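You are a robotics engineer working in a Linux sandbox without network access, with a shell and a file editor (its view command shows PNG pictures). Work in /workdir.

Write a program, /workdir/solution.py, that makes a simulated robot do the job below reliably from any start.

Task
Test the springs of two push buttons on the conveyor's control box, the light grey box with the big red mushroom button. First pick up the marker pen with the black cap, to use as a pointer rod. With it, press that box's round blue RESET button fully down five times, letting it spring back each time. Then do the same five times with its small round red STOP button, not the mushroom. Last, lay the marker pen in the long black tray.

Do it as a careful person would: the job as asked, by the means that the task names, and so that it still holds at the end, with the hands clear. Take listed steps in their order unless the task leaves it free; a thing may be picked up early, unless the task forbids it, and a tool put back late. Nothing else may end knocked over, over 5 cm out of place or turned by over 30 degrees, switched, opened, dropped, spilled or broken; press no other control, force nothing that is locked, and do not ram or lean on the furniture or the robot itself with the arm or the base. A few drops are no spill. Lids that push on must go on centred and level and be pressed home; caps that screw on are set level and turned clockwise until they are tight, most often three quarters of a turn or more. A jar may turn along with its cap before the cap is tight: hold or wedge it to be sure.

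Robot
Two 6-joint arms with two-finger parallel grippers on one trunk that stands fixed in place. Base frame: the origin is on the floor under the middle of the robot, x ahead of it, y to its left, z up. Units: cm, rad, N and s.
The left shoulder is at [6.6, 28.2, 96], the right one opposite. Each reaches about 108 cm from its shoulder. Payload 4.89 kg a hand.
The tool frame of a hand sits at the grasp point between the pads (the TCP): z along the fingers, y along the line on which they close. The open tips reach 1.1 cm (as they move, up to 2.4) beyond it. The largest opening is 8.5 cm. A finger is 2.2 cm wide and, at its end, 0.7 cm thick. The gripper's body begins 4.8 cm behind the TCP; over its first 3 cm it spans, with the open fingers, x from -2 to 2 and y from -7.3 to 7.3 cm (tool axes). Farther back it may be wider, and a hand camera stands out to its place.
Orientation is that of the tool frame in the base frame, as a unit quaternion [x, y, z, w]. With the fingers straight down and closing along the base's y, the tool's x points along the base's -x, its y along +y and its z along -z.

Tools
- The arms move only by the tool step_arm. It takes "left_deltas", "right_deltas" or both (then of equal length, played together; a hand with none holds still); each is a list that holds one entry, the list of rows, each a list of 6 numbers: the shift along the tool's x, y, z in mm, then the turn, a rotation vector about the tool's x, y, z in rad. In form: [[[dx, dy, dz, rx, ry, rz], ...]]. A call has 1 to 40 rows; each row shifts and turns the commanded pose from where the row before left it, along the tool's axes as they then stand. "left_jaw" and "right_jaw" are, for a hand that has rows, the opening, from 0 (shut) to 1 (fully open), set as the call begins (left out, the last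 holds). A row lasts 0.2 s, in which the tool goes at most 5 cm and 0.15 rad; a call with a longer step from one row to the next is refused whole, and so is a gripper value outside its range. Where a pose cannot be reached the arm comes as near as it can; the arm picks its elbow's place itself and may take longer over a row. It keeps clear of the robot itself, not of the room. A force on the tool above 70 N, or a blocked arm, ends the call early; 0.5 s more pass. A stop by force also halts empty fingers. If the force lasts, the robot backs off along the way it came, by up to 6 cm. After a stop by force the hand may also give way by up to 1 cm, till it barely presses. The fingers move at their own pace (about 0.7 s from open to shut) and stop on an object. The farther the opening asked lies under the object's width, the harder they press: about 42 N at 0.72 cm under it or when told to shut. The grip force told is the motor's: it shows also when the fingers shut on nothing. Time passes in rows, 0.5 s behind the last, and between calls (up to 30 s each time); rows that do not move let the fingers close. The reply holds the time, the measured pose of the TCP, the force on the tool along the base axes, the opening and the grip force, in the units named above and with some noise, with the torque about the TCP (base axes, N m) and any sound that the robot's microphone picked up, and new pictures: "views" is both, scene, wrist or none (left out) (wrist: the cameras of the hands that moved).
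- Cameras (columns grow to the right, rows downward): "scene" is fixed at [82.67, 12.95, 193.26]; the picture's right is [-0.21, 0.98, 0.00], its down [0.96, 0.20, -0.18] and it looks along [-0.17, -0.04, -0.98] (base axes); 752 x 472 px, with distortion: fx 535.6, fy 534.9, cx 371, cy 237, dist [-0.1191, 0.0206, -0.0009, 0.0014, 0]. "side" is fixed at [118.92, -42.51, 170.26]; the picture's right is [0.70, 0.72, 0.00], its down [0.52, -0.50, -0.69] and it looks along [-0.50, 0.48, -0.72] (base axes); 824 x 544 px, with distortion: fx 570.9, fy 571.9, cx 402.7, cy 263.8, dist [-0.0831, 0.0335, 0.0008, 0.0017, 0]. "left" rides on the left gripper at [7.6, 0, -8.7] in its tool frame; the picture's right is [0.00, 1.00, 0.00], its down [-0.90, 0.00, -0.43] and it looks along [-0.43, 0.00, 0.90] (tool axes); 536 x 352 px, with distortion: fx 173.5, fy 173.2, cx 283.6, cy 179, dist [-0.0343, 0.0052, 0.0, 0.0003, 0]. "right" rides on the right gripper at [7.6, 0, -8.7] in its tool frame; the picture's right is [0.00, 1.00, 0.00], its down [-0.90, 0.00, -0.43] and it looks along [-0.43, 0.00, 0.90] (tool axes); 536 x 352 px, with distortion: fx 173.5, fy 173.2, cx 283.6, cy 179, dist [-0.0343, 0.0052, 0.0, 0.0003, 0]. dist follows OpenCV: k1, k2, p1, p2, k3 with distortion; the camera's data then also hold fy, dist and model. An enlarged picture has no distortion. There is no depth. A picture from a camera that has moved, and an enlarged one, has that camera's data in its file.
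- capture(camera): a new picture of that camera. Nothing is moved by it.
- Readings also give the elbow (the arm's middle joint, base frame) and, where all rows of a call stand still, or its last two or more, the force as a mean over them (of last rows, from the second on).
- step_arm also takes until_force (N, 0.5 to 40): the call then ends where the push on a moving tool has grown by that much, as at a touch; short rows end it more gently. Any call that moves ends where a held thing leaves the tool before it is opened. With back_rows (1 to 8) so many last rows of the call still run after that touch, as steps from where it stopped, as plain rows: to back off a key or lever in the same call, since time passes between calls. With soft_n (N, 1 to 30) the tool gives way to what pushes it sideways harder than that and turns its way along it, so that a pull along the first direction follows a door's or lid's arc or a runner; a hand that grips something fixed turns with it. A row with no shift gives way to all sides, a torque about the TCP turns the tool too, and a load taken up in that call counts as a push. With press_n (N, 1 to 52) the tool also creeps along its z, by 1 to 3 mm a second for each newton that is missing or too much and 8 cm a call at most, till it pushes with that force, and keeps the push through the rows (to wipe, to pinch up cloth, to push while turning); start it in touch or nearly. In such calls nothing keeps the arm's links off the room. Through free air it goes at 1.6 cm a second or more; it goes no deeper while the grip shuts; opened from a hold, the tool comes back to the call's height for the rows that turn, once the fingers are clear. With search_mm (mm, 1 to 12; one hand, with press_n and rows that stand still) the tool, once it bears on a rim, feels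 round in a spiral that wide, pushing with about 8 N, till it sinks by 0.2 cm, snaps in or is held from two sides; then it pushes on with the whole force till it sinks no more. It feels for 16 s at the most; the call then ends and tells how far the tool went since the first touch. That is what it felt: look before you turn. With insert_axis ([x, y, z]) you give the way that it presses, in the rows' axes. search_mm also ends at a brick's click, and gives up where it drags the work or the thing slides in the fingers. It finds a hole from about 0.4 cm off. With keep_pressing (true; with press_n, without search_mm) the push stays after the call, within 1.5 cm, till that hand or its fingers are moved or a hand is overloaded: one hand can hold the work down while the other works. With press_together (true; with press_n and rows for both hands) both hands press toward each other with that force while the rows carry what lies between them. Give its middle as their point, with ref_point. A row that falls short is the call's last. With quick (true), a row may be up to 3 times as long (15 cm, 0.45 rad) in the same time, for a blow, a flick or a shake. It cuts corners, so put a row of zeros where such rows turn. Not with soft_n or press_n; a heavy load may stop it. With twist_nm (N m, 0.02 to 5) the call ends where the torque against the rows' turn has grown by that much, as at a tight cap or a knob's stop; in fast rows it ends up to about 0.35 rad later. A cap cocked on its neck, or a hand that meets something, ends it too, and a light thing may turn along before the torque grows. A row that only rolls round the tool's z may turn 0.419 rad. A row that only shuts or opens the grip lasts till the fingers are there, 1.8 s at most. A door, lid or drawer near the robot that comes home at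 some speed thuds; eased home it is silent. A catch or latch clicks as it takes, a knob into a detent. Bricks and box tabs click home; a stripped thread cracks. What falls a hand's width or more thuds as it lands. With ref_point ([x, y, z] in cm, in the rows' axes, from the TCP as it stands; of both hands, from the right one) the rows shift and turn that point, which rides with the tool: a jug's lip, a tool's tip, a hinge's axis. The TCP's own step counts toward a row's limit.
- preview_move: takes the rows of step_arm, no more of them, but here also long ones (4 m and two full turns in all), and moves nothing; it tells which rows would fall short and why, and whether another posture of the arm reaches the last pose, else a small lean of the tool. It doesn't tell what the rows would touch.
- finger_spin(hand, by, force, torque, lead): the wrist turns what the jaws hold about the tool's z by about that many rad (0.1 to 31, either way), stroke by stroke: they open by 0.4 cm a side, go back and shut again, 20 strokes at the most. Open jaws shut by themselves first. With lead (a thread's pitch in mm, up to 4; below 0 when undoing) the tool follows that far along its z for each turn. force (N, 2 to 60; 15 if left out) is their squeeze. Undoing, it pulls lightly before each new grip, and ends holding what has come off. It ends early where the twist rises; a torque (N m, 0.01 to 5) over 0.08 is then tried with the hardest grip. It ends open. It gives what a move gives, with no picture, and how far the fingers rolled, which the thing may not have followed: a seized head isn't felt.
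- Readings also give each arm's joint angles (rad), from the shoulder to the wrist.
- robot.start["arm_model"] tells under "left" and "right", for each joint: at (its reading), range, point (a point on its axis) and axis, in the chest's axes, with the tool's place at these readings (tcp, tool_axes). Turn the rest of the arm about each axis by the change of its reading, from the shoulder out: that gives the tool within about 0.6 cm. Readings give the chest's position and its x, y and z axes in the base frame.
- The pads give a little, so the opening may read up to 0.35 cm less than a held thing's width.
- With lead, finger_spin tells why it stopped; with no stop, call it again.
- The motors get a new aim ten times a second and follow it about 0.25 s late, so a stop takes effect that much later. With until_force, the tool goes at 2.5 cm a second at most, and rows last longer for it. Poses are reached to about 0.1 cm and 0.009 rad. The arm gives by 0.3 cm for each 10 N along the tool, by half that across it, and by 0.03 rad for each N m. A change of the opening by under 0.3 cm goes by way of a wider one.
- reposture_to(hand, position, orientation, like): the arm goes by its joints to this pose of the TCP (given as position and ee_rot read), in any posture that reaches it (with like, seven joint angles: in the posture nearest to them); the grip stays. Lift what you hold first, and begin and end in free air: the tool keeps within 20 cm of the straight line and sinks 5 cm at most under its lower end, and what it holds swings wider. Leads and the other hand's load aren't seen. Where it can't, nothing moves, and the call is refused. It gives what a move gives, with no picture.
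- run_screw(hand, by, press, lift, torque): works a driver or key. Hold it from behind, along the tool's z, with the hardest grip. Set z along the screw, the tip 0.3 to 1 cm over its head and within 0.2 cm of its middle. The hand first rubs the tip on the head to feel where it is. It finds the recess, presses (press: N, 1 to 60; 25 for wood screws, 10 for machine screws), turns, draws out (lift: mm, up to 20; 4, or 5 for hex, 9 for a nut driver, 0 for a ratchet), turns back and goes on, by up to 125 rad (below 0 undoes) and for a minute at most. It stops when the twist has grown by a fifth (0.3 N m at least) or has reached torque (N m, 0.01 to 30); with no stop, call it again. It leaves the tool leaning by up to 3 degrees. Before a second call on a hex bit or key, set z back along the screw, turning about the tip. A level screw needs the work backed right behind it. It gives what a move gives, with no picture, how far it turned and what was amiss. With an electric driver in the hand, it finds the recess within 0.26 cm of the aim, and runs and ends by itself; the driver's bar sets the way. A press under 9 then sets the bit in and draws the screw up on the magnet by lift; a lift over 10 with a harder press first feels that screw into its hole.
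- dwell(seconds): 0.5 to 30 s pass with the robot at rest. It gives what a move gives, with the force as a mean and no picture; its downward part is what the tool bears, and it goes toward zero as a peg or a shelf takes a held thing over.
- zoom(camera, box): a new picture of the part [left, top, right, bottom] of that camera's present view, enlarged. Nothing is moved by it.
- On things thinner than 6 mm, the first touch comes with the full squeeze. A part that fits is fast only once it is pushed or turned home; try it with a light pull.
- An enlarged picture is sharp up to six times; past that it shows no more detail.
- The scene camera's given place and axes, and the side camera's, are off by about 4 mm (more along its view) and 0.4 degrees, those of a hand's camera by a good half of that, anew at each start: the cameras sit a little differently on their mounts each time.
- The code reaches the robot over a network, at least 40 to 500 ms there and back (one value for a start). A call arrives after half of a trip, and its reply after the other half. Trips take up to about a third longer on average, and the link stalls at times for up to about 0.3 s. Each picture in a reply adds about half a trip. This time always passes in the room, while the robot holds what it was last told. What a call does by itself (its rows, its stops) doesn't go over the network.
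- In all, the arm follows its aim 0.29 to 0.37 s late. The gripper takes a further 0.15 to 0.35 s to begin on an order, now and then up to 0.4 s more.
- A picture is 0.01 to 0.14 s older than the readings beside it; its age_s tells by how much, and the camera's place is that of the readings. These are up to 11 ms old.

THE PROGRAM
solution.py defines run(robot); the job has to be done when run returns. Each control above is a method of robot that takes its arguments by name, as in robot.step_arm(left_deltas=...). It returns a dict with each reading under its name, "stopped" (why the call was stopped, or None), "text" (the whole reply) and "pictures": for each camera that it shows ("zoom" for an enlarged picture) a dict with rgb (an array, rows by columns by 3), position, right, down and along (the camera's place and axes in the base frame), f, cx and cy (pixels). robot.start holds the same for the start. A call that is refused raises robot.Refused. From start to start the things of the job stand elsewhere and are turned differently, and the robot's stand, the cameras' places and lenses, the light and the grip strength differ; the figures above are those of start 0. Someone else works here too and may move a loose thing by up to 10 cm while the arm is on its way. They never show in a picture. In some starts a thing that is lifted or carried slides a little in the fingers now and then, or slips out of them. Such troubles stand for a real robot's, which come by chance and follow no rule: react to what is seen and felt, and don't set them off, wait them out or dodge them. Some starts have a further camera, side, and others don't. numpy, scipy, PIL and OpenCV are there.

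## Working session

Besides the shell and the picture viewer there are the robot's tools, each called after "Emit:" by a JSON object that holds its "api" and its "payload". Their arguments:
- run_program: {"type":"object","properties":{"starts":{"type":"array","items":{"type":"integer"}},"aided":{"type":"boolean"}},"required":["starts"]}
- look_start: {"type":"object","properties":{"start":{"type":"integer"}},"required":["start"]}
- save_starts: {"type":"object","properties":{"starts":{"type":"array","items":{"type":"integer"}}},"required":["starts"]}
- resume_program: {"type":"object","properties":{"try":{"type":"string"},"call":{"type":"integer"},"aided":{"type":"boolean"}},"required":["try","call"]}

Start 0 reads:
clock: 0.0
left_position: [47.2, 30.26, 119.12]
left_ee_rot: [0.0, 1.0, 0.0, 0.0]
left_force: [0.8, -0.3, 0.1]
left_moment: [0.0, 0.03, -0.02]
left_gripper_width: 8.53
left_finger_force: 0.0
left_joint angles: [-0.04, -0.192, 0.0, 1.62, 1.428, 1.571, -0.04]
left_elbow: [-2.17, 41.04, 137.93]
right_position: [46.78, -7.94, 113.92]
right_ee_rot: [0.0, 1.0, 0.0, 0.0]
right_force: [-0.1, 0.3, -0.2]
right_moment: [0.0, 0.02, 0.03]
right_gripper_width: 8.55
right_finger_force: 0.0
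right_joint angles: [0.442, 0.051, 0.0, 1.529, 1.58, 1.571, 0.442]
right_elbow: [7.94, -40.4, 138.17]
chest position: [-0.0, -0.01, 96.0]
chest axes: [[1.0, 0.0, 0.0], [0.0, 1.0, 0.0], [0.0, 0.0, 1.0]]
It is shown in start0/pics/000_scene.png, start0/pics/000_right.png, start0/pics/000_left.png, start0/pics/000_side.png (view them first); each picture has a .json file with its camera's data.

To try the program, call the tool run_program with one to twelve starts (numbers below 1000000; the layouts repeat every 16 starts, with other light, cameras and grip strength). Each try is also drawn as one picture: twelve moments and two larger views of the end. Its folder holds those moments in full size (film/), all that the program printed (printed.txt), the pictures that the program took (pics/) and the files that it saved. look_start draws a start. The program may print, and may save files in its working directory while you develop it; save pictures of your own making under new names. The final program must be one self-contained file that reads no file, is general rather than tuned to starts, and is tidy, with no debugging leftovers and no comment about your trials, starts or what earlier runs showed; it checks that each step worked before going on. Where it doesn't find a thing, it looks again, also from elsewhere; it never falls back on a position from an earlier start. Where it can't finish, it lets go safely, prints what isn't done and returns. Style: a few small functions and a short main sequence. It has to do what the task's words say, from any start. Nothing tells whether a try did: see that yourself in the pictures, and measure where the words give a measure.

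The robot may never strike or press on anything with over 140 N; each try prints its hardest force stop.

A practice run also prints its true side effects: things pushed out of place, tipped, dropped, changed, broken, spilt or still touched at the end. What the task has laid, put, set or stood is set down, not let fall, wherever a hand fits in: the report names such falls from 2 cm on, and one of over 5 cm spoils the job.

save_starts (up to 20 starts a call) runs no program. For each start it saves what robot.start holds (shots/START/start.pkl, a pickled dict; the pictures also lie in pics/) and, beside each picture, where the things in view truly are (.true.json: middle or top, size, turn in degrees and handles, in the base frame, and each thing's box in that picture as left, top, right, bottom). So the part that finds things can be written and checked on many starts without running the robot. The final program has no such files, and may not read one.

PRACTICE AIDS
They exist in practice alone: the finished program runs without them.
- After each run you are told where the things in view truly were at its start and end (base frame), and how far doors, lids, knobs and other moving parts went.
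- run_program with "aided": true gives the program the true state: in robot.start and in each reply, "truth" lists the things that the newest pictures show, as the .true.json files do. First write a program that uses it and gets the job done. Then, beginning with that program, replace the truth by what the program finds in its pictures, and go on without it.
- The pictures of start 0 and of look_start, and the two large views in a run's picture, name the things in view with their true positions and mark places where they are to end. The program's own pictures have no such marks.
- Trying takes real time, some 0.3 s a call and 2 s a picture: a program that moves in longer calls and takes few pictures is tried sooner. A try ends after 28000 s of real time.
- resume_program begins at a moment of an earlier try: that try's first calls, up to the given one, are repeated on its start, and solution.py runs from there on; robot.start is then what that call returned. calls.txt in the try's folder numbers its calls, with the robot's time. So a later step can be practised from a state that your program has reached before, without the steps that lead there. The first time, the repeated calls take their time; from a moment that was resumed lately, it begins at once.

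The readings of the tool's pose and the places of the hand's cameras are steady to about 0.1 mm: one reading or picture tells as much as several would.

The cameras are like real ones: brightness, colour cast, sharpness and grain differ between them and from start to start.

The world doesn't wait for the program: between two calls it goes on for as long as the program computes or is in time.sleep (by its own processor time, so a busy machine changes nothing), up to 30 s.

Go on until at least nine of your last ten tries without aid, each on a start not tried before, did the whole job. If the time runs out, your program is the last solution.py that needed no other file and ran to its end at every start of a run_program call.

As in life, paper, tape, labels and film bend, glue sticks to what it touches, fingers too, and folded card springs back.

```bash
cd /workdir; ls -laR . | head -50; cat start0/pics/*.json; nproc; free -g; python3 -c "import cv2, numpy, scipy; print(cv2.__version__, numpy.__version__, scipy.__version__)"; pip list 2>/dev/null
```

```text
.:
total 16
drwxr-xr-x  4 agent agent 4096 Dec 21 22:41 .
drwxr-xr-x 22 root  root  4096 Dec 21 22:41 ..
drwxr-xr-x  2 agent agent 4096 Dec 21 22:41 pics
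drwxr-xr-x  3 agent agent 4096 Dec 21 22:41 start0

./pics:
total 8
drwxr-xr-x 2 agent agent 4096 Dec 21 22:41 .
drwxr-xr-x 4 agent agent 4096 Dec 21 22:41 ..

./start0:
total 12
drwxr-xr-x 3 agent agent 4096 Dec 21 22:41 .
drwxr-xr-x 4 agent agent 4096 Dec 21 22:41 ..
drwxr-xr-x 2 agent agent 4096 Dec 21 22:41 pics

./start0/pics:
total 1440
drwxr-xr-x 2 agent agent   4096 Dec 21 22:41 .
drwxr-xr-x 3 agent agent   4096 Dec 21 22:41 ..
-rw-r--r-- 1 agent agent    269 Jan  1  1970 000_left.json
-rw-r--r-- 1 agent agent 215687 Jan  1  1970 000_left.png
-rw-r--r-- 1 agent agent    265 Jan  1  1970 000_right.json
-rw-r--r-- 1 agent agent 218022 Jan  1  1970 000_right.png
-rw-r--r-- 1 agent agent    274 Jan  1  1970 000_scene.json
-rw-r--r-- 1 agent agent 427968 Jan  1  1970 000_scene.png
-rw-r--r-- 1 agent agent    275 Jan  1  1970 000_side.json
-rw-r--r-- 1 agent agent 579446 Jan  1  1970 000_side.png
{"position": [39.7, 30.27, 127.82], "right": [-0.0004, 1.0, -0.0004], "down": [0.9024, 0.0006, 0.4309], "along": [0.4309, -0.0003, -0.9024], "f": 173.5, "cx": 283.6, "cy": 179.0, "fy": 173.2, "dist": [-0.0343, 0.0052, 0.0, 0.0003, 0], "model": "radial", "age_s": 0.027}{"position": [39.16, -8.0, 122.61], "right": [-0.0002, 1.0, 0.0004], "down": [0.9023, -0.0, 0.4309], "along": [0.4309, 0.0005, -0.9023], "f": 173.5, "cx": 283.6, "cy": 179.0, "fy": 173.2, "dist": [-0.0343, 0.0052, 0.0, 0.0003, 0], "model": "radial", "age_s": 0.037}{"position": [82.67, 12.95, 193.26], "right": [-0.2069, 0.9784, 0.0], "down": [0.9629, 0.2037, -0.1769], "along": [-0.173, -0.0366, -0.9842], "f": 535.6, "cx": 371.0, "cy": 237.0, "fy": 534.9, "dist": [-0.1191, 0.0206, -0.0009, 0.0014, 0], "model": "radial", "age_s": 0.041}{"position": [118.92, -42.51, 170.26], "right": [0.6966, 0.7175, 0.0], "down": [0.5161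, -0.5011, -0.6946], "along": [-0.4983, 0.4839, -0.7194], "f": 570.9, "cx": 402.7, "cy": 263.8, "fy": 571.9, "dist": [-0.0831, 0.0335, 0.0008, 0.0017, 0], "model": "radial", "age_s": 0.039}2
               total        used        free      shared  buff/cache   available
Mem:               3           0           3           0           0           3
Swap:              0           0           0
4.12.0 2.3.5 1.16.1
```

View /workdir/start0/pics/000_scene.png

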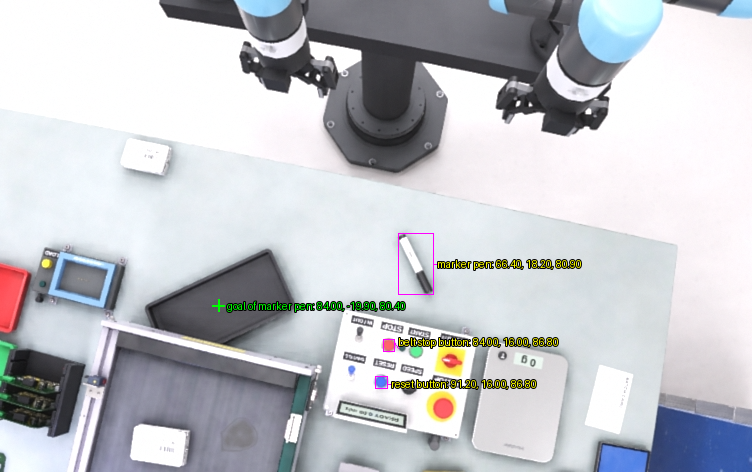

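View /workdir/start0/pics/000_side.png

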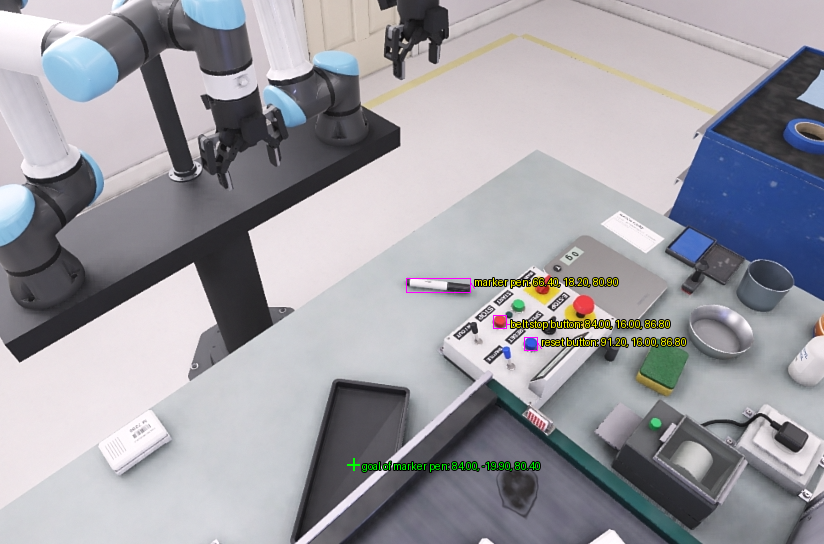

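View /workdir/start0/pics/000_left.png

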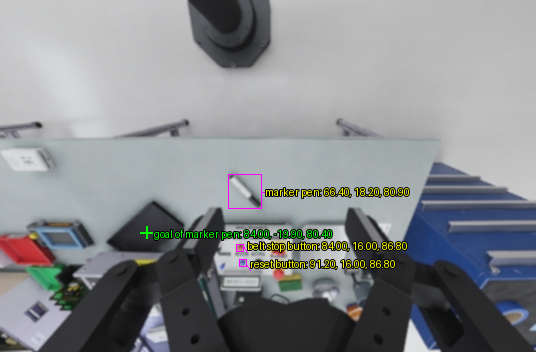

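View /workdir/start0/pics/000_right.png

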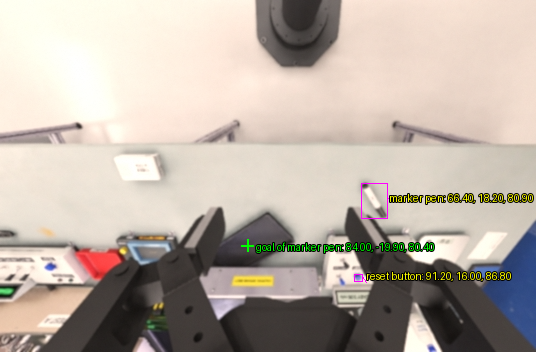

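Emit:
{"api": "save_starts", "payload": {"starts": [0,1,2,3,4,5,6,7,8,9,10,11,12,13,14,15,16,17,18,19]}}

```text
shots/0: start.pkl, pics/000_scene.true.json, pics/000_right.true.json, pics/000_left.true.json, pics/000_side.true.json
shots/1: start.pkl, pics/000_scene.true.json, pics/000_right.true.json, pics/000_left.true.json, pics/000_side.true.json
shots/2: start.pkl, pics/000_scene.true.json, pics/000_right.true.json, pics/000_left.true.json, pics/000_side.true.json
shots/3: start.pkl, pics/000_scene.true.json, pics/000_right.true.json, pics/000_left.true.json, pics/000_side.true.json
shots/4: start.pkl, pics/000_scene.true.json, pics/000_right.true.json, pics/000_left.true.json, pics/000_side.true.json
shots/5: start.pkl, pics/000_scene.true.json, pics/000_right.true.json, pics/000_left.true.json, pics/000_side.true.json
shots/6: start.pkl, pics/000_scene.true.json, pics/000_right.true.json, pics/000_left.true.json, pics/000_side.true.json
shots/7: start.pkl, pics/000_scene.true.json, pics/000_right.true.json, pics/000_left.true.json, pics/000_side.true.json
shots/8: start.pkl, pics/000_scene.true.json, pics/000_right.true.json, pics/000_left.true.json, pics/000_side.true.json
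shots/9: start.pkl, pics/000_scene.true.json, pics/000_right.true.json, pics/000_left.true.json, pics/000_side.true.json
shots/10: start.pkl, pics/000_scene.true.json, pics/000_right.true.json, pics/000_left.true.json, pics/000_side.true.json
shots/11: start.pkl, pics/000_scene.true.json, pics/000_right.true.json, pics/000_left.true.json, pics/000_side.true.json
shots/12: start.pkl, pics/000_scene.true.json, pics/000_right.true.json, pics/000_left.true.json, pics/000_side.true.json
shots/13: start.pkl, pics/000_scene.true.json, pics/000_right.true.json, pics/000_left.true.json, pics/000_side.true.json
shots/14: start.pkl, pics/000_scene.true.json, pics/000_right.true.json, pics/000_left.true.json, pics/000_side.true.json
shots/15: start.pkl, pics/000_scene.true.json, pics/000_right.true.json, pics/000_left.true.json, pics/000_side.true.json
shots/16: start.pkl, pics/000_scene.true.json, pics/000_right.true.json, pics/000_left.true.json, pics/000_side.true.json
shots/17: start.pkl, pics/000_scene.true.json, pics/000_right.true.json, pics/000_left.true.json, pics/000_side.true.json
shots/18: start.pkl, pics/000_scene.true.json, pics/000_right.true.json, pics/000_left.true.json, pics/000_side.true.json
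shots/19: start.pkl, pics/000_scene.true.json, pics/000_right.true.json, pics/000_left.true.json, pics/000_side.true.json
```

```bash
cd /workdir; ls shots/0 shots/0/pics; cat shots/0/pics/000_scene.true.json; echo; cat shots/0/pics/000_side.true.json; echo; python3 -c "
import pickle, numpy as np
s=pickle.load(open('shots/0/start.pkl','rb'))
for k,v in s.items():
    if k=='pictures':
        for c,p in v.items():
            print(c,{a:(b.shape if hasattr(b,'shape') else b) for a,b in p.items()})
    else: print(k, v)
"
```

```text
shots/0:
pics
start.pkl

shots/0/pics:
000_left.json
000_left.png
000_left.true.json
000_right.json
000_right.png
000_right.true.json
000_scene.json
000_scene.png
000_scene.true.json
000_side.json
000_side.png
000_side.true.json
{"time_s": 0.0, "things": [{"name": "marker pen", "centre": [66.4, 18.2, 80.9], "size": [13.5, 2.0, 1.8], "yaw": 38.0, "tilt": 0, "foot_top_z": [80.0, 81.8], "box": [398, 233, 433, 294]}, {"name": "reset button", "centre": [91.2, 16.0, 86.8], "handles": [[91.2, 16.0, 87.4]], "moves": "slides", "axis": [0.0, 0.0, -1.0], "now": -0.0, "shut_open": [0.0, 0.4], "box": [375, 376, 387, 388]}, {"name": "belt stop button", "centre": [84.0, 16.0, 86.8], "handles": [[84.0, 16.0, 87.4]], "moves": "slides", "axis": [0.0, 0.0, -1.0], "now": -0.0, "shut_open": [0.0, 0.4], "box": [383, 339, 394, 351]}, {"name": "black parts tray", "top": [84.0, -19.9, 80.4], "size": [28.0, 12.5], "yaw": 127.0}]}
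{"time_s": 0.0, "things": [{"name": "marker pen", "centre": [66.4, 18.2, 80.9], "size": [13.5, 2.0, 1.8], "yaw": 38.0, "tilt": 0, "foot_top_z": [80.0, 81.8], "box": [406, 278, 470, 292]}, {"name": "reset button", "centre": [91.2, 16.0, 86.8], "handles": [[91.2, 16.0, 87.4]], "moves": "slides", "axis": [0.0, 0.0, -1.0], "now": -0.0, "shut_open": [0.0, 0.4], "box": [524, 337, 537, 350]}, {"name": "belt stop button", "centre": [84.0, 16.0, 86.8], "handles": [[84.0, 16.0, 87.4]], "moves": "slides", "axis": [0.0, 0.0, -1.0], "now": -0.0, "shut_open": [0.0, 0.4], "box": [493, 315, 506, 328]}, {"name": "black parts tray", "top": [84.0, -19.9, 80.4], "size": [28.0, 12.5], "yaw": 127.0}]}
stopped None
text clock: 0.0
left_position: [47.2, 30.26, 119.12]
left_ee_rot: [0.0, 1.0, 0.0, 0.0]
left_force: [0.8, -0.3, 0.1]
left_moment: [0.0, 0.03, -0.02]
left_gripper_width: 8.53
left_finger_force: 0.0
left_joint angles: [-0.04, -0.192, 0.0, 1.62, 1.428, 1.571, -0.04]
left_elbow: [-2.17, 41.04, 137.93]
right_position: [46.78, -7.94, 113.92]
right_ee_rot: [0.0, 1.0, 0.0, 0.0]
right_force: [-0.1, 0.3, -0.2]
right_moment: [0.0, 0.02, 0.03]
right_gripper_width: 8.55
right_finger_force: 0.0
right_joint angles: [0.442, 0.051, 0.0, 1.529, 1.58, 1.571, 0.442]
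right_elbow: [7.94, -40.4, 138.17]
chest position: [-0.0, -0.01, 96.0]
chest axes: [[1.0, 0.0, 0.0], [0.0, 1.0, 0.0], [0.0, 0.0, 1.0]]
clock 0.0
left_position [47.2, 30.26, 119.12]
left_ee_rot [0.0, 1.0, 0.0, 0.0]
left_force [0.8, -0.3, 0.1]
left_moment [0.0, 0.03, -0.02]
left_gripper_width 8.53
left_finger_force 0.0
left_joint angles [-0.04, -0.192, 0.0, 1.62, 1.428, 1.571, -0.04]
left_elbow [-2.17, 41.04, 137.93]
right_position [46.78, -7.94, 113.92]
right_ee_rot [0.0, 1.0, 0.0, 0.0]
right_force [-0.1, 0.3, -0.2]
right_moment [0.0, 0.02, 0.03]
right_gripper_width 8.55
right_finger_force 0.0
right_joint angles [0.442, 0.051, 0.0, 1.529, 1.58, 1.571, 0.442]
right_elbow [7.94, -40.4, 138.17]
chest position [-0.0, -0.01, 96.0]
chest axes [[1.0, 0.0, 0.0], [0.0, 1.0, 0.0], [0.0, 0.0, 1.0]]
scene {'position': (3,), 'right': (3,), 'down': (3,), 'along': (3,), 'f': 535.6, 'cx': 371.0, 'cy': 237.0, 'fy': 534.9, 'dist': (5,), 'model': 'radial', 'age_s': 0.041, 'rgb': (472, 752, 3)}
right {'position': (3,), 'right': (3,), 'down': (3,), 'along': (3,), 'f': 173.5, 'cx': 283.6, 'cy': 179.0, 'fy': 173.2, 'dist': (5,), 'model': 'radial', 'age_s': 0.037, 'rgb': (352, 536, 3)}
left {'position': (3,), 'right': (3,), 'down': (3,), 'along': (3,), 'f': 173.5, 'cx': 283.6, 'cy': 179.0, 'fy': 173.2, 'dist': (5,), 'model': 'radial', 'age_s': 0.027, 'rgb': (352, 536, 3)}
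side {'position': (3,), 'right': (3,), 'down': (3,), 'along': (3,), 'f': 570.9, 'cx': 402.7, 'cy': 263.8, 'fy': 571.9, 'dist': (5,), 'model': 'radial', 'age_s': 0.039, 'rgb': (544, 824, 3)}
arm_model {'left': {'at': [-0.04067, -0.19234, 0.0, 1.62001, 1.42785, 1.57027, -0.04032], 'range': [[-2.96706, 2.96706], [-1.65806, 1.95477], [0.0, 0.0], [0.03491, 2.86234], [-1.15192, 4.76475], [-2.96706, 2.96706], [-3.05433, 3.05433]], 'point': [[6.0, 42.0, 0.0], [6.56, 28.21, 0.0], [6.56, 28.21, 0.0], [-2.09, 40.97, 41.72], [36.68, 42.55, 47.31], [37.19, 29.86, 47.31], [47.19, 30.26, 37.31]], 'axis': [[0.0, 0.0, -1.0], [-0.0406, 0.9992, 0.0], [0.0, 0.0, 0.0], [-0.0406, 0.9992, 0.0], [0.0406, -0.9992, 0.0], [0.9992, 0.0406, 0.0003], [-0.0003, 0.0004, 1.0]], 'slides': [False, False, False, False, False, False, False], 'tcp': [47.19, 30.25, 23.11], 'tool_axes': [[-1.0, -0.0002, -0.0003], [-0.0002, 1.0, -0.0004], [0.0003, -0.0004, -1.0]]}, 'right': {'at': [0.4407, 0.05131, 0.0, 1.52804, 1.57987, 1.5708, 0.4407], 'range': [[-2.96706, 2.96706], [-1.65806, 1.95477], [0.0, 0.0], [0.03491, 2.86234], [-1.15192, 4.76475], [-2.96706, 2.96706], [-3.05433, 3.05433]], 'point': [[6.0, -42.0, 0.0], [0.11, -29.52, 0.0], [0.11, -29.52, 0.0], [7.67, -40.44, 42.44], [43.12, -23.72, 42.11], [37.71, -12.23, 42.11], [46.76, -7.96, 32.12]], 'axis': [[0.0, 0.0, 1.0], [-0.4266, 0.9045, 0.0], [0.0, 0.0, 0.0], [-0.4266, 0.9045, 0.0], [0.4266, -0.9045, 0.0], [-0.9045, -0.4266, -0.0006], [0.0006, 0.0002, -1.0]], 'slides': [False, False, False, False, False, False, False], 'tcp': [46.77, -7.96, 17.91], 'tool_axes': [[-1.0, 0.0, -0.0006], [0.0, 1.0, 0.0002], [0.0006, 0.0002, -1.0]]}}
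```

```bash
cd /workdir; cat > summ.py <<'E'
import json,pickle,sys,glob
import numpy as np, cv2
for s in map(int,sys.argv[1:]):
    st=pickle.load(open(f'shots/{s}/start.pkl','rb'))
    th={}
    for f in glob.glob(f'shots/{s}/pics/*.true.json'):
        for t in json.load(open(f))['things']: th[t['name']]=t
    print(s, list(st['pictures']), 'L',st['left_position'],'R',st['right_position'], 'chest',st['chest position'], 'scene', np.round(st['pictures']['scene']['position']), st['pictures']['scene']['rgb'].shape, st['pictures']['scene']['f'], st['pictures']['left']['f'],st['pictures']['left']['rgb'].shape)
    for n,t in th.items():
        print('    ',n,t.get('centre',t.get('top')),t.get('size'),t.get('yaw'),t.get('foot_top_z'),t.get('shut_open'), t.get('axis'))
E
python3 summ.py $(seq 0 19)
python3 - <<'E'
import cv2,numpy as np
for k in range(5):
    ims=[]
    for s in range(4*k,4*k+4):
        im=cv2.imread(f'/workdir/shots/{s}/pics/000_scene.png'); im=cv2.resize(im,(900,565)); cv2.putText(im,str(s),(10,30),0,1,(0,0,255),2); ims.append(im)
    cv2.imwrite(f'/workdir/pics/m{k}.png',np.vstack([np.hstack(ims[:2]),np.hstack(ims[2:])]))
E
```

```text
0 ['scene', 'right', 'left', 'side'] L [47.2, 30.26, 119.12] R [46.78, -7.94, 113.92] chest [-0.0, -0.01, 96.0] scene [ 83.  13. 193.] (472, 752, 3) 535.6 173.5 (352, 536, 3)
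     marker pen [66.4, 18.2, 80.9] [13.5, 2.0, 1.8] 38.0 [80.0, 81.8] None None
     reset button [91.2, 16.0, 86.8] None None None [0.0, 0.4] [0.0, 0.0, -1.0]
     belt stop button [84.0, 16.0, 86.8] None None None [0.0, 0.4] [0.0, 0.0, -1.0]
     black parts tray [84.0, -19.9, 80.4] [28.0, 12.5] 127.0 None None None
1 ['scene', 'right', 'left', 'side'] L [54.91, 39.91, 113.27] R [53.73, -16.01, 114.87] chest [-0.0, -0.02, 96.0] scene [ 53.  20. 187.] (472, 752, 3) 577.0 173.5 (352, 536, 3)
     marker pen [64.7, 20.6, 80.9] [13.5, 2.0, 1.8] -145.0 [80.0, 81.8] None None
     reset button [91.2, 16.0, 86.8] None None None [0.0, 0.4] [0.0, 0.0, -1.0]
     belt stop button [84.0, 16.0, 86.8] None None None [0.0, 0.4] [0.0, 0.0, -1.0]
     black parts tray [63.6, -16.2, 80.4] [28.0, 12.5] 79.0 None None None
     parts tray [63.6, -16.2, 81.1] [29.0, 13.5, 2.2] 79.0 [80.0, 82.2] None None
     main switch [84.5, 28.5, 87.4] None None None [0.0, 90.0] [0.0, 0.0, -1.0]
     kitchen scale tare button [81.4, 39.5, 81.9] None None None [0.0, 0.2] [0.0, 0.0, -1.0]
     belt start button [84.0, 21.5, 86.8] None None None [0.0, 0.4] [0.0, 0.0, -1.0]
     radio module [68.0, -41.5, 81.5] [10.0, 6.2, 3.0] -90.0 [80.0, 83.0] None None
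2 ['scene', 'right', 'left', 'side'] L [50.1, 38.18, 113.73] R [38.17, -7.13, 121.28] chest [-0.0, 0.02, 95.99] scene [ 63.  30. 197.] (472, 752, 3) 577.0 173.5 (352, 536, 3)
     marker pen [47.8, 2.3, 80.9] [13.5, 2.0, 1.8] 69.0 [80.0, 81.8] None None
     reset button [86.2, 21.0, 86.8] None None None [0.0, 0.4] [0.0, 0.0, -1.0]
     belt stop button [79.0, 21.0, 86.8] None None None [0.0, 0.4] [0.0, 0.0, -1.0]
     black parts tray [76.4, -19.7, 80.4] [28.0, 12.5] 119.0 None None None
     main switch [79.5, 33.5, 87.4] None None None [0.0, 90.0] [0.0, 0.0, -1.0]
     belt start button [79.0, 26.5, 86.8] None None None [0.0, 0.4] [0.0, 0.0, -1.0]
     kitchen scale tare button [76.4, 44.5, 81.9] None None None [0.0, 0.2] [0.0, 0.0, -1.0]
     belt direction switch [77.8, 15.0, 88.6] None None None [-25.0, 25.0] [0.0, 1.0, 0.0]
3 ['scene', 'right', 'left', 'side'] L [56.92, 27.98, 114.05] R [46.21, -10.65, 121.52] chest [-0.0, -0.01, 95.99] scene [ 85. -26. 187.] (472, 752, 3) 370.1 173.5 (352, 536, 3)
     marker pen [65.2, -28.5, 80.9] [13.5, 2.0, 1.8] -37.0 [80.0, 81.8] None None
     reset button [86.2, 21.0, 86.8] None None None [0.0, 0.4] [0.0, 0.0, -1.0]
     belt stop button [79.0, 21.0, 86.8] None None None [0.0, 0.4] [0.0, 0.0, -1.0]
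     black parts tray [96.1, -14.6, 93.2] [28.0, 12.5] 76.0 None None None
     belt start button [79.0, 26.5, 86.8] None None None [0.0, 0.4] [0.0, 0.0, -1.0]
     main switch [79.5, 33.5, 87.4] None None None [0.0, 90.0] [0.0, 0.0, -1.0]
     belt direction switch [77.8, 15.0, 88.6] None None None [-25.0, 25.0] [0.0, 1.0, 0.0]
     belt speed dial [86.2, 26.5, 87.2] None None None [0.0, 180.0] [0.0, 0.0, -1.0]
     shuttle switch [85.3, 15.0, 88.6] None None None [-25.0, 25.0] [0.0, 1.0, 0.0]
     emergency stop button [88.5, 33.5, 88.9] None None None [0.0, 0.8] [0.0, 0.0, -1.0]
     kitchen scale tare button [76.4, 44.5, 81.9] None None None [0.0, 0.2] [0.0, 0.0, -1.0]
4 ['scene', 'right', 'left', 'side'] L [50.82, 23.63, 115.59] R [44.49, -16.44, 121.05] chest [-0.0, -0.0, 95.99] scene [ 99.  11. 183.] (472, 752, 3) 565.7 173.5 (352, 536, 3)
     marker pen [62.9, -0.9, 80.9] [13.5, 2.0, 1.8] -19.0 [80.0, 81.8] None None
     reset button [81.2, 11.0, 86.8] None None None [0.0, 0.4] [0.0, 0.0, -1.0]
     belt stop button [74.0, 11.0, 86.8] None None None [0.0, 0.4] [0.0, 0.0, -1.0]
     black parts tray [78.6, -15.6, 80.4] [28.0, 12.5] -167.0 None None None
     main switch [74.5, 23.5, 87.4] None None None [0.0, 90.0] [0.0, 0.0, -1.0]
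     belt start button [74.0, 16.5, 86.8] None None None [0.0, 0.4] [0.0, 0.0, -1.0]
     belt direction switch [72.8, 5.0, 88.6] None None None [-25.0, 25.0] [0.0, 1.0, 0.0]
     kitchen scale tare button [71.4, 34.5, 81.9] None None None [0.0, 0.2] [0.0, 0.0, -1.0]
     belt speed dial [81.2, 16.5, 87.2] None None None [0.0, 180.0] [0.0, 0.0, -1.0]
     emergency stop button [83.5, 23.5, 88.9] None None None [0.0, 0.8] [0.0, 0.0, -1.0]
     shuttle switch [80.3, 5.0, 88.6] None None None [-25.0, 25.0] [0.0, 1.0, 0.0]
5 ['scene', 'right', 'left', 'side'] L [48.72, 27.71, 121.17] R [45.66, -12.78, 122.99] chest [-0.01, 0.01, 96.01] scene [ 76.   4. 190.] (472, 752, 3) 535.2 173.5 (352, 536, 3)
     marker pen [67.6, 10.2, 80.9] [13.5, 2.0, 1.8] -101.0 [80.0, 81.8] None None
     reset button [86.2, 16.0, 86.8] None None None [0.0, 0.4] [0.0, 0.0, -1.0]
     belt stop button [79.0, 16.0, 86.8] None None None [0.0, 0.4] [0.0, 0.0, -1.0]
     black parts tray [72.3, -20.5, 80.4] [28.0, 12.5] -123.0 None None None
6 ['scene', 'right', 'left', 'side'] L [56.63, 34.03, 114.5] R [45.11, -14.74, 119.37] chest [0.0, -0.0, 95.99] scene [ 48.  18. 187.] (472, 752, 3) 577.0 173.5 (352, 536, 3)
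     marker pen [58.4, -3.1, 80.9] [13.5, 2.0, 1.8] 114.0 [80.0, 81.8] None None
     reset button [86.2, 16.0, 86.8] None None None [0.0, 0.4] [0.0, 0.0, -1.0]
     belt stop button [79.0, 16.0, 86.8] None None None [0.0, 0.4] [0.0, 0.0, -1.0]
     black parts tray [60.3, -21.9, 80.4] [28.0, 12.5] 167.0 None None None
     main switch [79.5, 28.5, 87.4] None None None [0.0, 90.0] [0.0, 0.0, -1.0]
     belt start button [79.0, 21.5, 86.8] None None None [0.0, 0.4] [0.0, 0.0, -1.0]
     kitchen scale tare button [76.4, 39.5, 81.9] None None None [0.0, 0.2] [0.0, 0.0, -1.0]
     belt direction switch [77.8, 10.0, 88.6] None None None [-25.0, 25.0] [0.0, 1.0, 0.0]
     emergency stop button [88.5, 28.5, 88.9] None None None [0.0, 0.8] [0.0, 0.0, -1.0]
     belt speed dial [86.2, 21.5, 87.2] None None None [0.0, 180.0] [0.0, 0.0, -1.0]
     parts tray [60.3, -21.9, 81.1] [29.0, 13.5, 2.2] 167.0 [80.0, 82.2] None None
7 ['scene', 'right', 'left', 'side'] L [50.93, 23.41, 118.18] R [51.66, -21.75, 116.1] chest [-0.0, 0.01, 95.99] scene [ 73.  -0. 188.] (472, 752, 3) 535.9 173.5 (352, 536, 3)
     marker pen [62.1, -17.1, 80.9] [13.5, 2.0, 1.8] -85.0 [80.0, 81.8] None None
     reset button [91.2, 16.0, 86.8] None None None [0.0, 0.4] [0.0, 0.0, -1.0]
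     belt stop button [84.0, 16.0, 86.8] None None None [0.0, 0.4] [0.0, 0.0, -1.0]
     black parts tray [83.8, -9.0, 80.4] [28.0, 12.5] 89.0 None None None
     radio module [58.8, -45.0, 81.5] [10.0, 6.2, 3.0] -90.0 [80.0, 83.0] None None
8 ['scene', 'right', 'left', 'side'] L [49.32, 26.67, 116.68] R [53.25, -17.48, 115.45] chest [-0.0, -0.0, 95.99] scene [ 75. -28. 185.] (472, 752, 3) 558.5 173.5 (352, 536, 3)
     marker pen [52.2, -12.8, 80.9] [13.5, 2.0, 1.8] 54.0 [80.0, 81.8] None None
     reset button [81.2, 21.0, 86.8] None None None [0.0, 0.4] [0.0, 0.0, -1.0]
     belt stop button [74.0, 21.0, 86.8] None None None [0.0, 0.4] [0.0, 0.0, -1.0]
     black parts tray [76.7, -9.0, 80.4] [28.0, 12.5] -77.0 None None None
     belt direction switch [72.8, 15.0, 88.6] None None None [-25.0, 25.0] [0.0, 1.0, 0.0]
     belt start button [74.0, 26.5, 86.8] None None None [0.0, 0.4] [0.0, 0.0, -1.0]
     main switch [74.5, 33.5, 87.4] None None None [0.0, 90.0] [0.0, 0.0, -1.0]
     radio module [58.0, -36.7, 81.5] [10.0, 6.2, 3.0] -90.0 [80.0, 83.0] None None
     parts tray [76.7, -9.0, 81.1] [29.0, 13.5, 2.2] -77.0 [80.0, 82.2] None None
     shuttle switch [80.3, 15.0, 88.6] None None None [-25.0, 25.0] [0.0, 1.0, 0.0]
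     belt speed dial [81.2, 26.5, 87.2] None None None [0.0, 180.0] [0.0, 0.0, -1.0]
     emergency stop button [83.5, 33.5, 88.9] None None None [0.0, 0.8] [0.0, 0.0, -1.0]
     kitchen scale tare button [71.4, 44.5, 81.9] None None None [0.0, 0.2] [0.0, 0.0, -1.0]
9 ['scene', 'right', 'left', 'side'] L [57.34, 28.31, 114.42] R [52.68, -19.08, 112.51] chest [-0.01, -0.01, 95.99] scene [ 98.  22. 194.] (472, 752, 3) 577.0 173.5 (352, 536, 3)
     marker pen [50.8, 12.1, 80.9] [13.5, 2.0, 1.8] 8.0 [80.0, 81.8] None None
     reset button [86.2, 16.0, 86.8] None None None [0.0, 0.4] [0.0, 0.0, -1.0]
     belt stop button [79.0, 16.0, 86.8] None None None [0.0, 0.4] [0.0, 0.0, -1.0]
     black parts tray [99.0, -20.4, 93.3] [28.0, 12.5] -10.0 None None None
     main switch [79.5, 28.5, 87.4] None None None [0.0, 90.0] [0.0, 0.0, -1.0]
     belt start button [79.0, 21.5, 86.8] None None None [0.0, 0.4] [0.0, 0.0, -1.0]
     belt direction switch [77.8, 10.0, 88.6] None None None [-25.0, 25.0] [0.0, 1.0, 0.0]
     kitchen scale tare button [76.4, 39.5, 81.9] None None None [0.0, 0.2] [0.0, 0.0, -1.0]
     belt speed dial [86.2, 21.5, 87.2] None None None [0.0, 180.0] [0.0, 0.0, -1.0]
     emergency stop button [88.5, 28.5, 88.9] None None None [0.0, 0.8] [0.0, 0.0, -1.0]
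     shuttle switch [85.3, 10.0, 88.6] None None None [-25.0, 25.0] [0.0, 1.0, 0.0]
10 ['scene', 'right', 'left', 'side'] L [45.11, 33.26, 123.11] R [54.87, -11.37, 112.73] chest [-0.0, 0.01, 96.01] scene [ 50.  22. 180.] (472, 752, 3) 567.2 173.5 (352, 536, 3)
     marker pen [59.9, 22.1, 80.9] [13.5, 2.0, 1.8] 9.0 [80.0, 81.8] None None
     reset button [86.2, 21.0, 86.8] None None None [0.0, 0.4] [0.0, 0.0, -1.0]
     belt stop button [79.0, 21.0, 86.8] None None None [0.0, 0.4] [0.0, 0.0, -1.0]
     black parts tray [57.0, 2.0, 80.4] [28.0, 12.5] 1.0 None None None
     parts tray [57.0, 2.0, 81.1] [29.0, 13.5, 2.2] 1.0 [80.0, 82.2] None None
     belt direction switch [77.8, 15.0, 88.6] None None None [-25.0, 25.0] [0.0, 1.0, 0.0]
     radio module [49.5, -40.0, 81.5] [10.0, 6.2, 3.0] -90.0 [80.0, 83.0] None None
11 ['scene', 'right', 'left', 'side'] L [49.09, 27.03, 120.34] R [46.04, -11.45, 116.68] chest [-0.01, -0.0, 96.01] scene [ 89. -28. 184.] (472, 752, 3) 497.8 173.5 (352, 536, 3)
     marker pen [64.7, -7.5, 80.9] [13.5, 2.0, 1.8] -154.0 [80.0, 81.8] None None
     reset button [91.2, 21.0, 86.8] None None None [0.0, 0.4] [0.0, 0.0, -1.0]
     belt stop button [84.0, 21.0, 86.8] None None None [0.0, 0.4] [0.0, 0.0, -1.0]
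     black parts tray [86.9, -11.8, 80.4] [28.0, 12.5] -82.0 None None None
12 ['scene', 'right', 'left', 'side'] L [47.46, 29.85, 120.27] R [55.07, -10.33, 112.91] chest [0.0, 0.0, 95.99] scene [ 67.  11. 196.] (472, 752, 3) 509.0 173.5 (352, 536, 3)
     marker pen [50.4, 25.9, 80.9] [13.5, 2.0, 1.8] -40.0 [80.0, 81.8] None None
     reset button [81.2, 21.0, 86.8] None None None [0.0, 0.4] [0.0, 0.0, -1.0]
     belt stop button [74.0, 21.0, 86.8] None None None [0.0, 0.4] [0.0, 0.0, -1.0]
     black parts tray [80.5, -11.2, 80.4] [28.0, 12.5] 144.0 None None None
     belt direction switch [72.8, 15.0, 88.6] None None None [-25.0, 25.0] [0.0, 1.0, 0.0]
     parts tray [80.5, -11.2, 81.1] [29.0, 13.5, 2.2] 144.0 [80.0, 82.2] None None
     main switch [74.5, 33.5, 87.4] None None None [0.0, 90.0] [0.0, 0.0, -1.0]
     belt start button [74.0, 26.5, 86.8] None None None [0.0, 0.4] [0.0, 0.0, -1.0]
     shuttle switch [80.3, 15.0, 88.6] None None None [-25.0, 25.0] [0.0, 1.0, 0.0]
     radio module [53.9, -40.0, 81.5] [10.0, 6.2, 3.0] -90.0 [80.0, 83.0] None None
13 ['scene', 'right', 'left', 'side'] L [49.79, 25.75, 119.71] R [45.77, -12.43, 121.06] chest [0.01, 0.0, 96.02] scene [ 94. -11. 191.] (472, 752, 3) 574.0 173.5 (352, 536, 3)
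     marker pen [55.0, -1.1, 80.9] [13.5, 2.0, 1.8] -171.0 [80.0, 81.8] None None
     reset button [91.2, 11.0, 86.8] None None None [0.0, 0.4] [0.0, 0.0, -1.0]
     belt stop button [84.0, 11.0, 86.8] None None None [0.0, 0.4] [0.0, 0.0, -1.0]
     black parts tray [78.4, -22.9, 80.4] [28.0, 12.5] -39.0 None None None
14 ['scene', 'right', 'left', 'side'] L [55.31, 30.19, 114.36] R [46.62, -8.82, 116.45] chest [-0.02, 0.01, 96.01] scene [ 89.   8. 187.] (472, 752, 3) 577.0 173.5 (352, 536, 3)
     marker pen [60.5, 14.0, 80.9] [13.5, 2.0, 1.8] -57.0 [80.0, 81.8] None None
     reset button [81.2, 16.0, 86.8] None None None [0.0, 0.4] [0.0, 0.0, -1.0]
     belt stop button [74.0, 16.0, 86.8] None None None [0.0, 0.4] [0.0, 0.0, -1.0]
     black parts tray [67.9, -22.8, 80.4] [28.0, 12.5] 62.0 None None None
     main switch [74.5, 28.5, 87.4] None None None [0.0, 90.0] [0.0, 0.0, -1.0]
     belt start button [74.0, 21.5, 86.8] None None None [0.0, 0.4] [0.0, 0.0, -1.0]
     belt direction switch [72.8, 10.0, 88.6] None None None [-25.0, 25.0] [0.0, 1.0, 0.0]
     kitchen scale tare button [71.4, 39.5, 81.9] None None None [0.0, 0.2] [0.0, 0.0, -1.0]
     emergency stop button [83.5, 28.5, 88.9] None None None [0.0, 0.8] [0.0, 0.0, -1.0]
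     belt speed dial [81.2, 21.5, 87.2] None None None [0.0, 180.0] [0.0, 0.0, -1.0]
     shuttle switch [80.3, 10.0, 88.6] None None None [-25.0, 25.0] [0.0, 1.0, 0.0]
     kitchen scale [80.0, 45.0, 80.9] [17.0, 22.0, 1.8] -90.0 [80.0, 81.8] None None
     parts tray [67.9, -22.8, 81.1] [29.0, 13.5, 2.2] 62.0 [80.0, 82.2] None None
15 ['scene', 'right', 'left', 'side'] L [49.45, 26.38, 117.34] R [43.85, -18.13, 122.21] chest [-0.0, -0.0, 96.01] scene [ 93. -11. 195.] (472, 752, 3) 537.2 173.5 (352, 536, 3)
     marker pen [57.7, -16.5, 80.9] [13.5, 2.0, 1.8] 61.0 [80.0, 81.8] None None
     reset button [91.2, 11.0, 86.8] None None None [0.0, 0.4] [0.0, 0.0, -1.0]
     belt stop button [84.0, 11.0, 86.8] None None None [0.0, 0.4] [0.0, 0.0, -1.0]
     black parts tray [90.9, -19.3, 80.4] [28.0, 12.5] -23.0 None None None
16 ['scene', 'right', 'left', 'side'] L [50.9, 35.98, 120.73] R [46.36, -10.07, 117.54] chest [0.0, 0.01, 95.99] scene [ 96. -13. 193.] (472, 752, 3) 488.1 173.5 (352, 536, 3)
     marker pen [66.4, 18.2, 80.9] [13.5, 2.0, 1.8] 38.0 [80.0, 81.8] None None
     reset button [91.2, 16.0, 86.8] None None None [0.0, 0.4] [0.0, 0.0, -1.0]
     belt stop button [84.0, 16.0, 86.8] None None None [0.0, 0.4] [0.0, 0.0, -1.0]
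     black parts tray [84.0, -19.9, 80.4] [28.0, 12.5] 127.0 None None None
17 ['scene', 'right', 'left', 'side'] L [45.09, 33.32, 123.06] R [54.08, -14.82, 115.01] chest [0.01, -0.02, 96.01] scene [ 92.  11. 186.] (472, 752, 3) 526.9 173.5 (352, 536, 3)
     marker pen [64.7, 20.6, 80.9] [13.5, 2.0, 1.8] -145.0 [80.0, 81.8] None None
     reset button [91.2, 16.0, 86.8] None None None [0.0, 0.4] [0.0, 0.0, -1.0]
     belt stop button [84.0, 16.0, 86.8] None None None [0.0, 0.4] [0.0, 0.0, -1.0]
     black parts tray [63.6, -16.2, 80.4] [28.0, 12.5] 79.0 None None None
     parts tray [63.6, -16.2, 81.1] [29.0, 13.5, 2.2] 79.0 [80.0, 82.2] None None
18 ['scene', 'right', 'left', 'side'] L [46.75, 30.88, 120.06] R [46.09, -11.16, 120.23] chest [-0.03, -0.01, 96.01] scene [ 51.  -8. 198.] (472, 752, 3) 509.5 173.5 (352, 536, 3)
     marker pen [47.8, 2.3, 80.9] [13.5, 2.0, 1.8] 69.0 [80.0, 81.8] None None
     reset button [86.2, 21.0, 86.8] None None None [0.0, 0.4] [0.0, 0.0, -1.0]
     belt stop button [79.0, 21.0, 86.8] None None None [0.0, 0.4] [0.0, 0.0, -1.0]
     black parts tray [76.4, -19.7, 80.4] [28.0, 12.5] 119.0 None None None
19 ['scene', 'right', 'left', 'side'] L [43.71, 18.3, 123.13] R [46.34, -10.16, 116.36] chest [0.01, -0.02, 95.99] scene [ 94.  14. 186.] (472, 752, 3) 484.2 173.5 (352, 536, 3)
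     marker pen [65.2, -28.5, 80.9] [13.5, 2.0, 1.8] -37.0 [80.0, 81.8] None None
     reset button [86.2, 21.0, 86.8] None None None [0.0, 0.4] [0.0, 0.0, -1.0]
     belt stop button [79.0, 21.0, 86.8] None None None [0.0, 0.4] [0.0, 0.0, -1.0]
     black parts tray [96.1, -14.6, 93.2] [28.0, 12.5] 76.0 None None None
```

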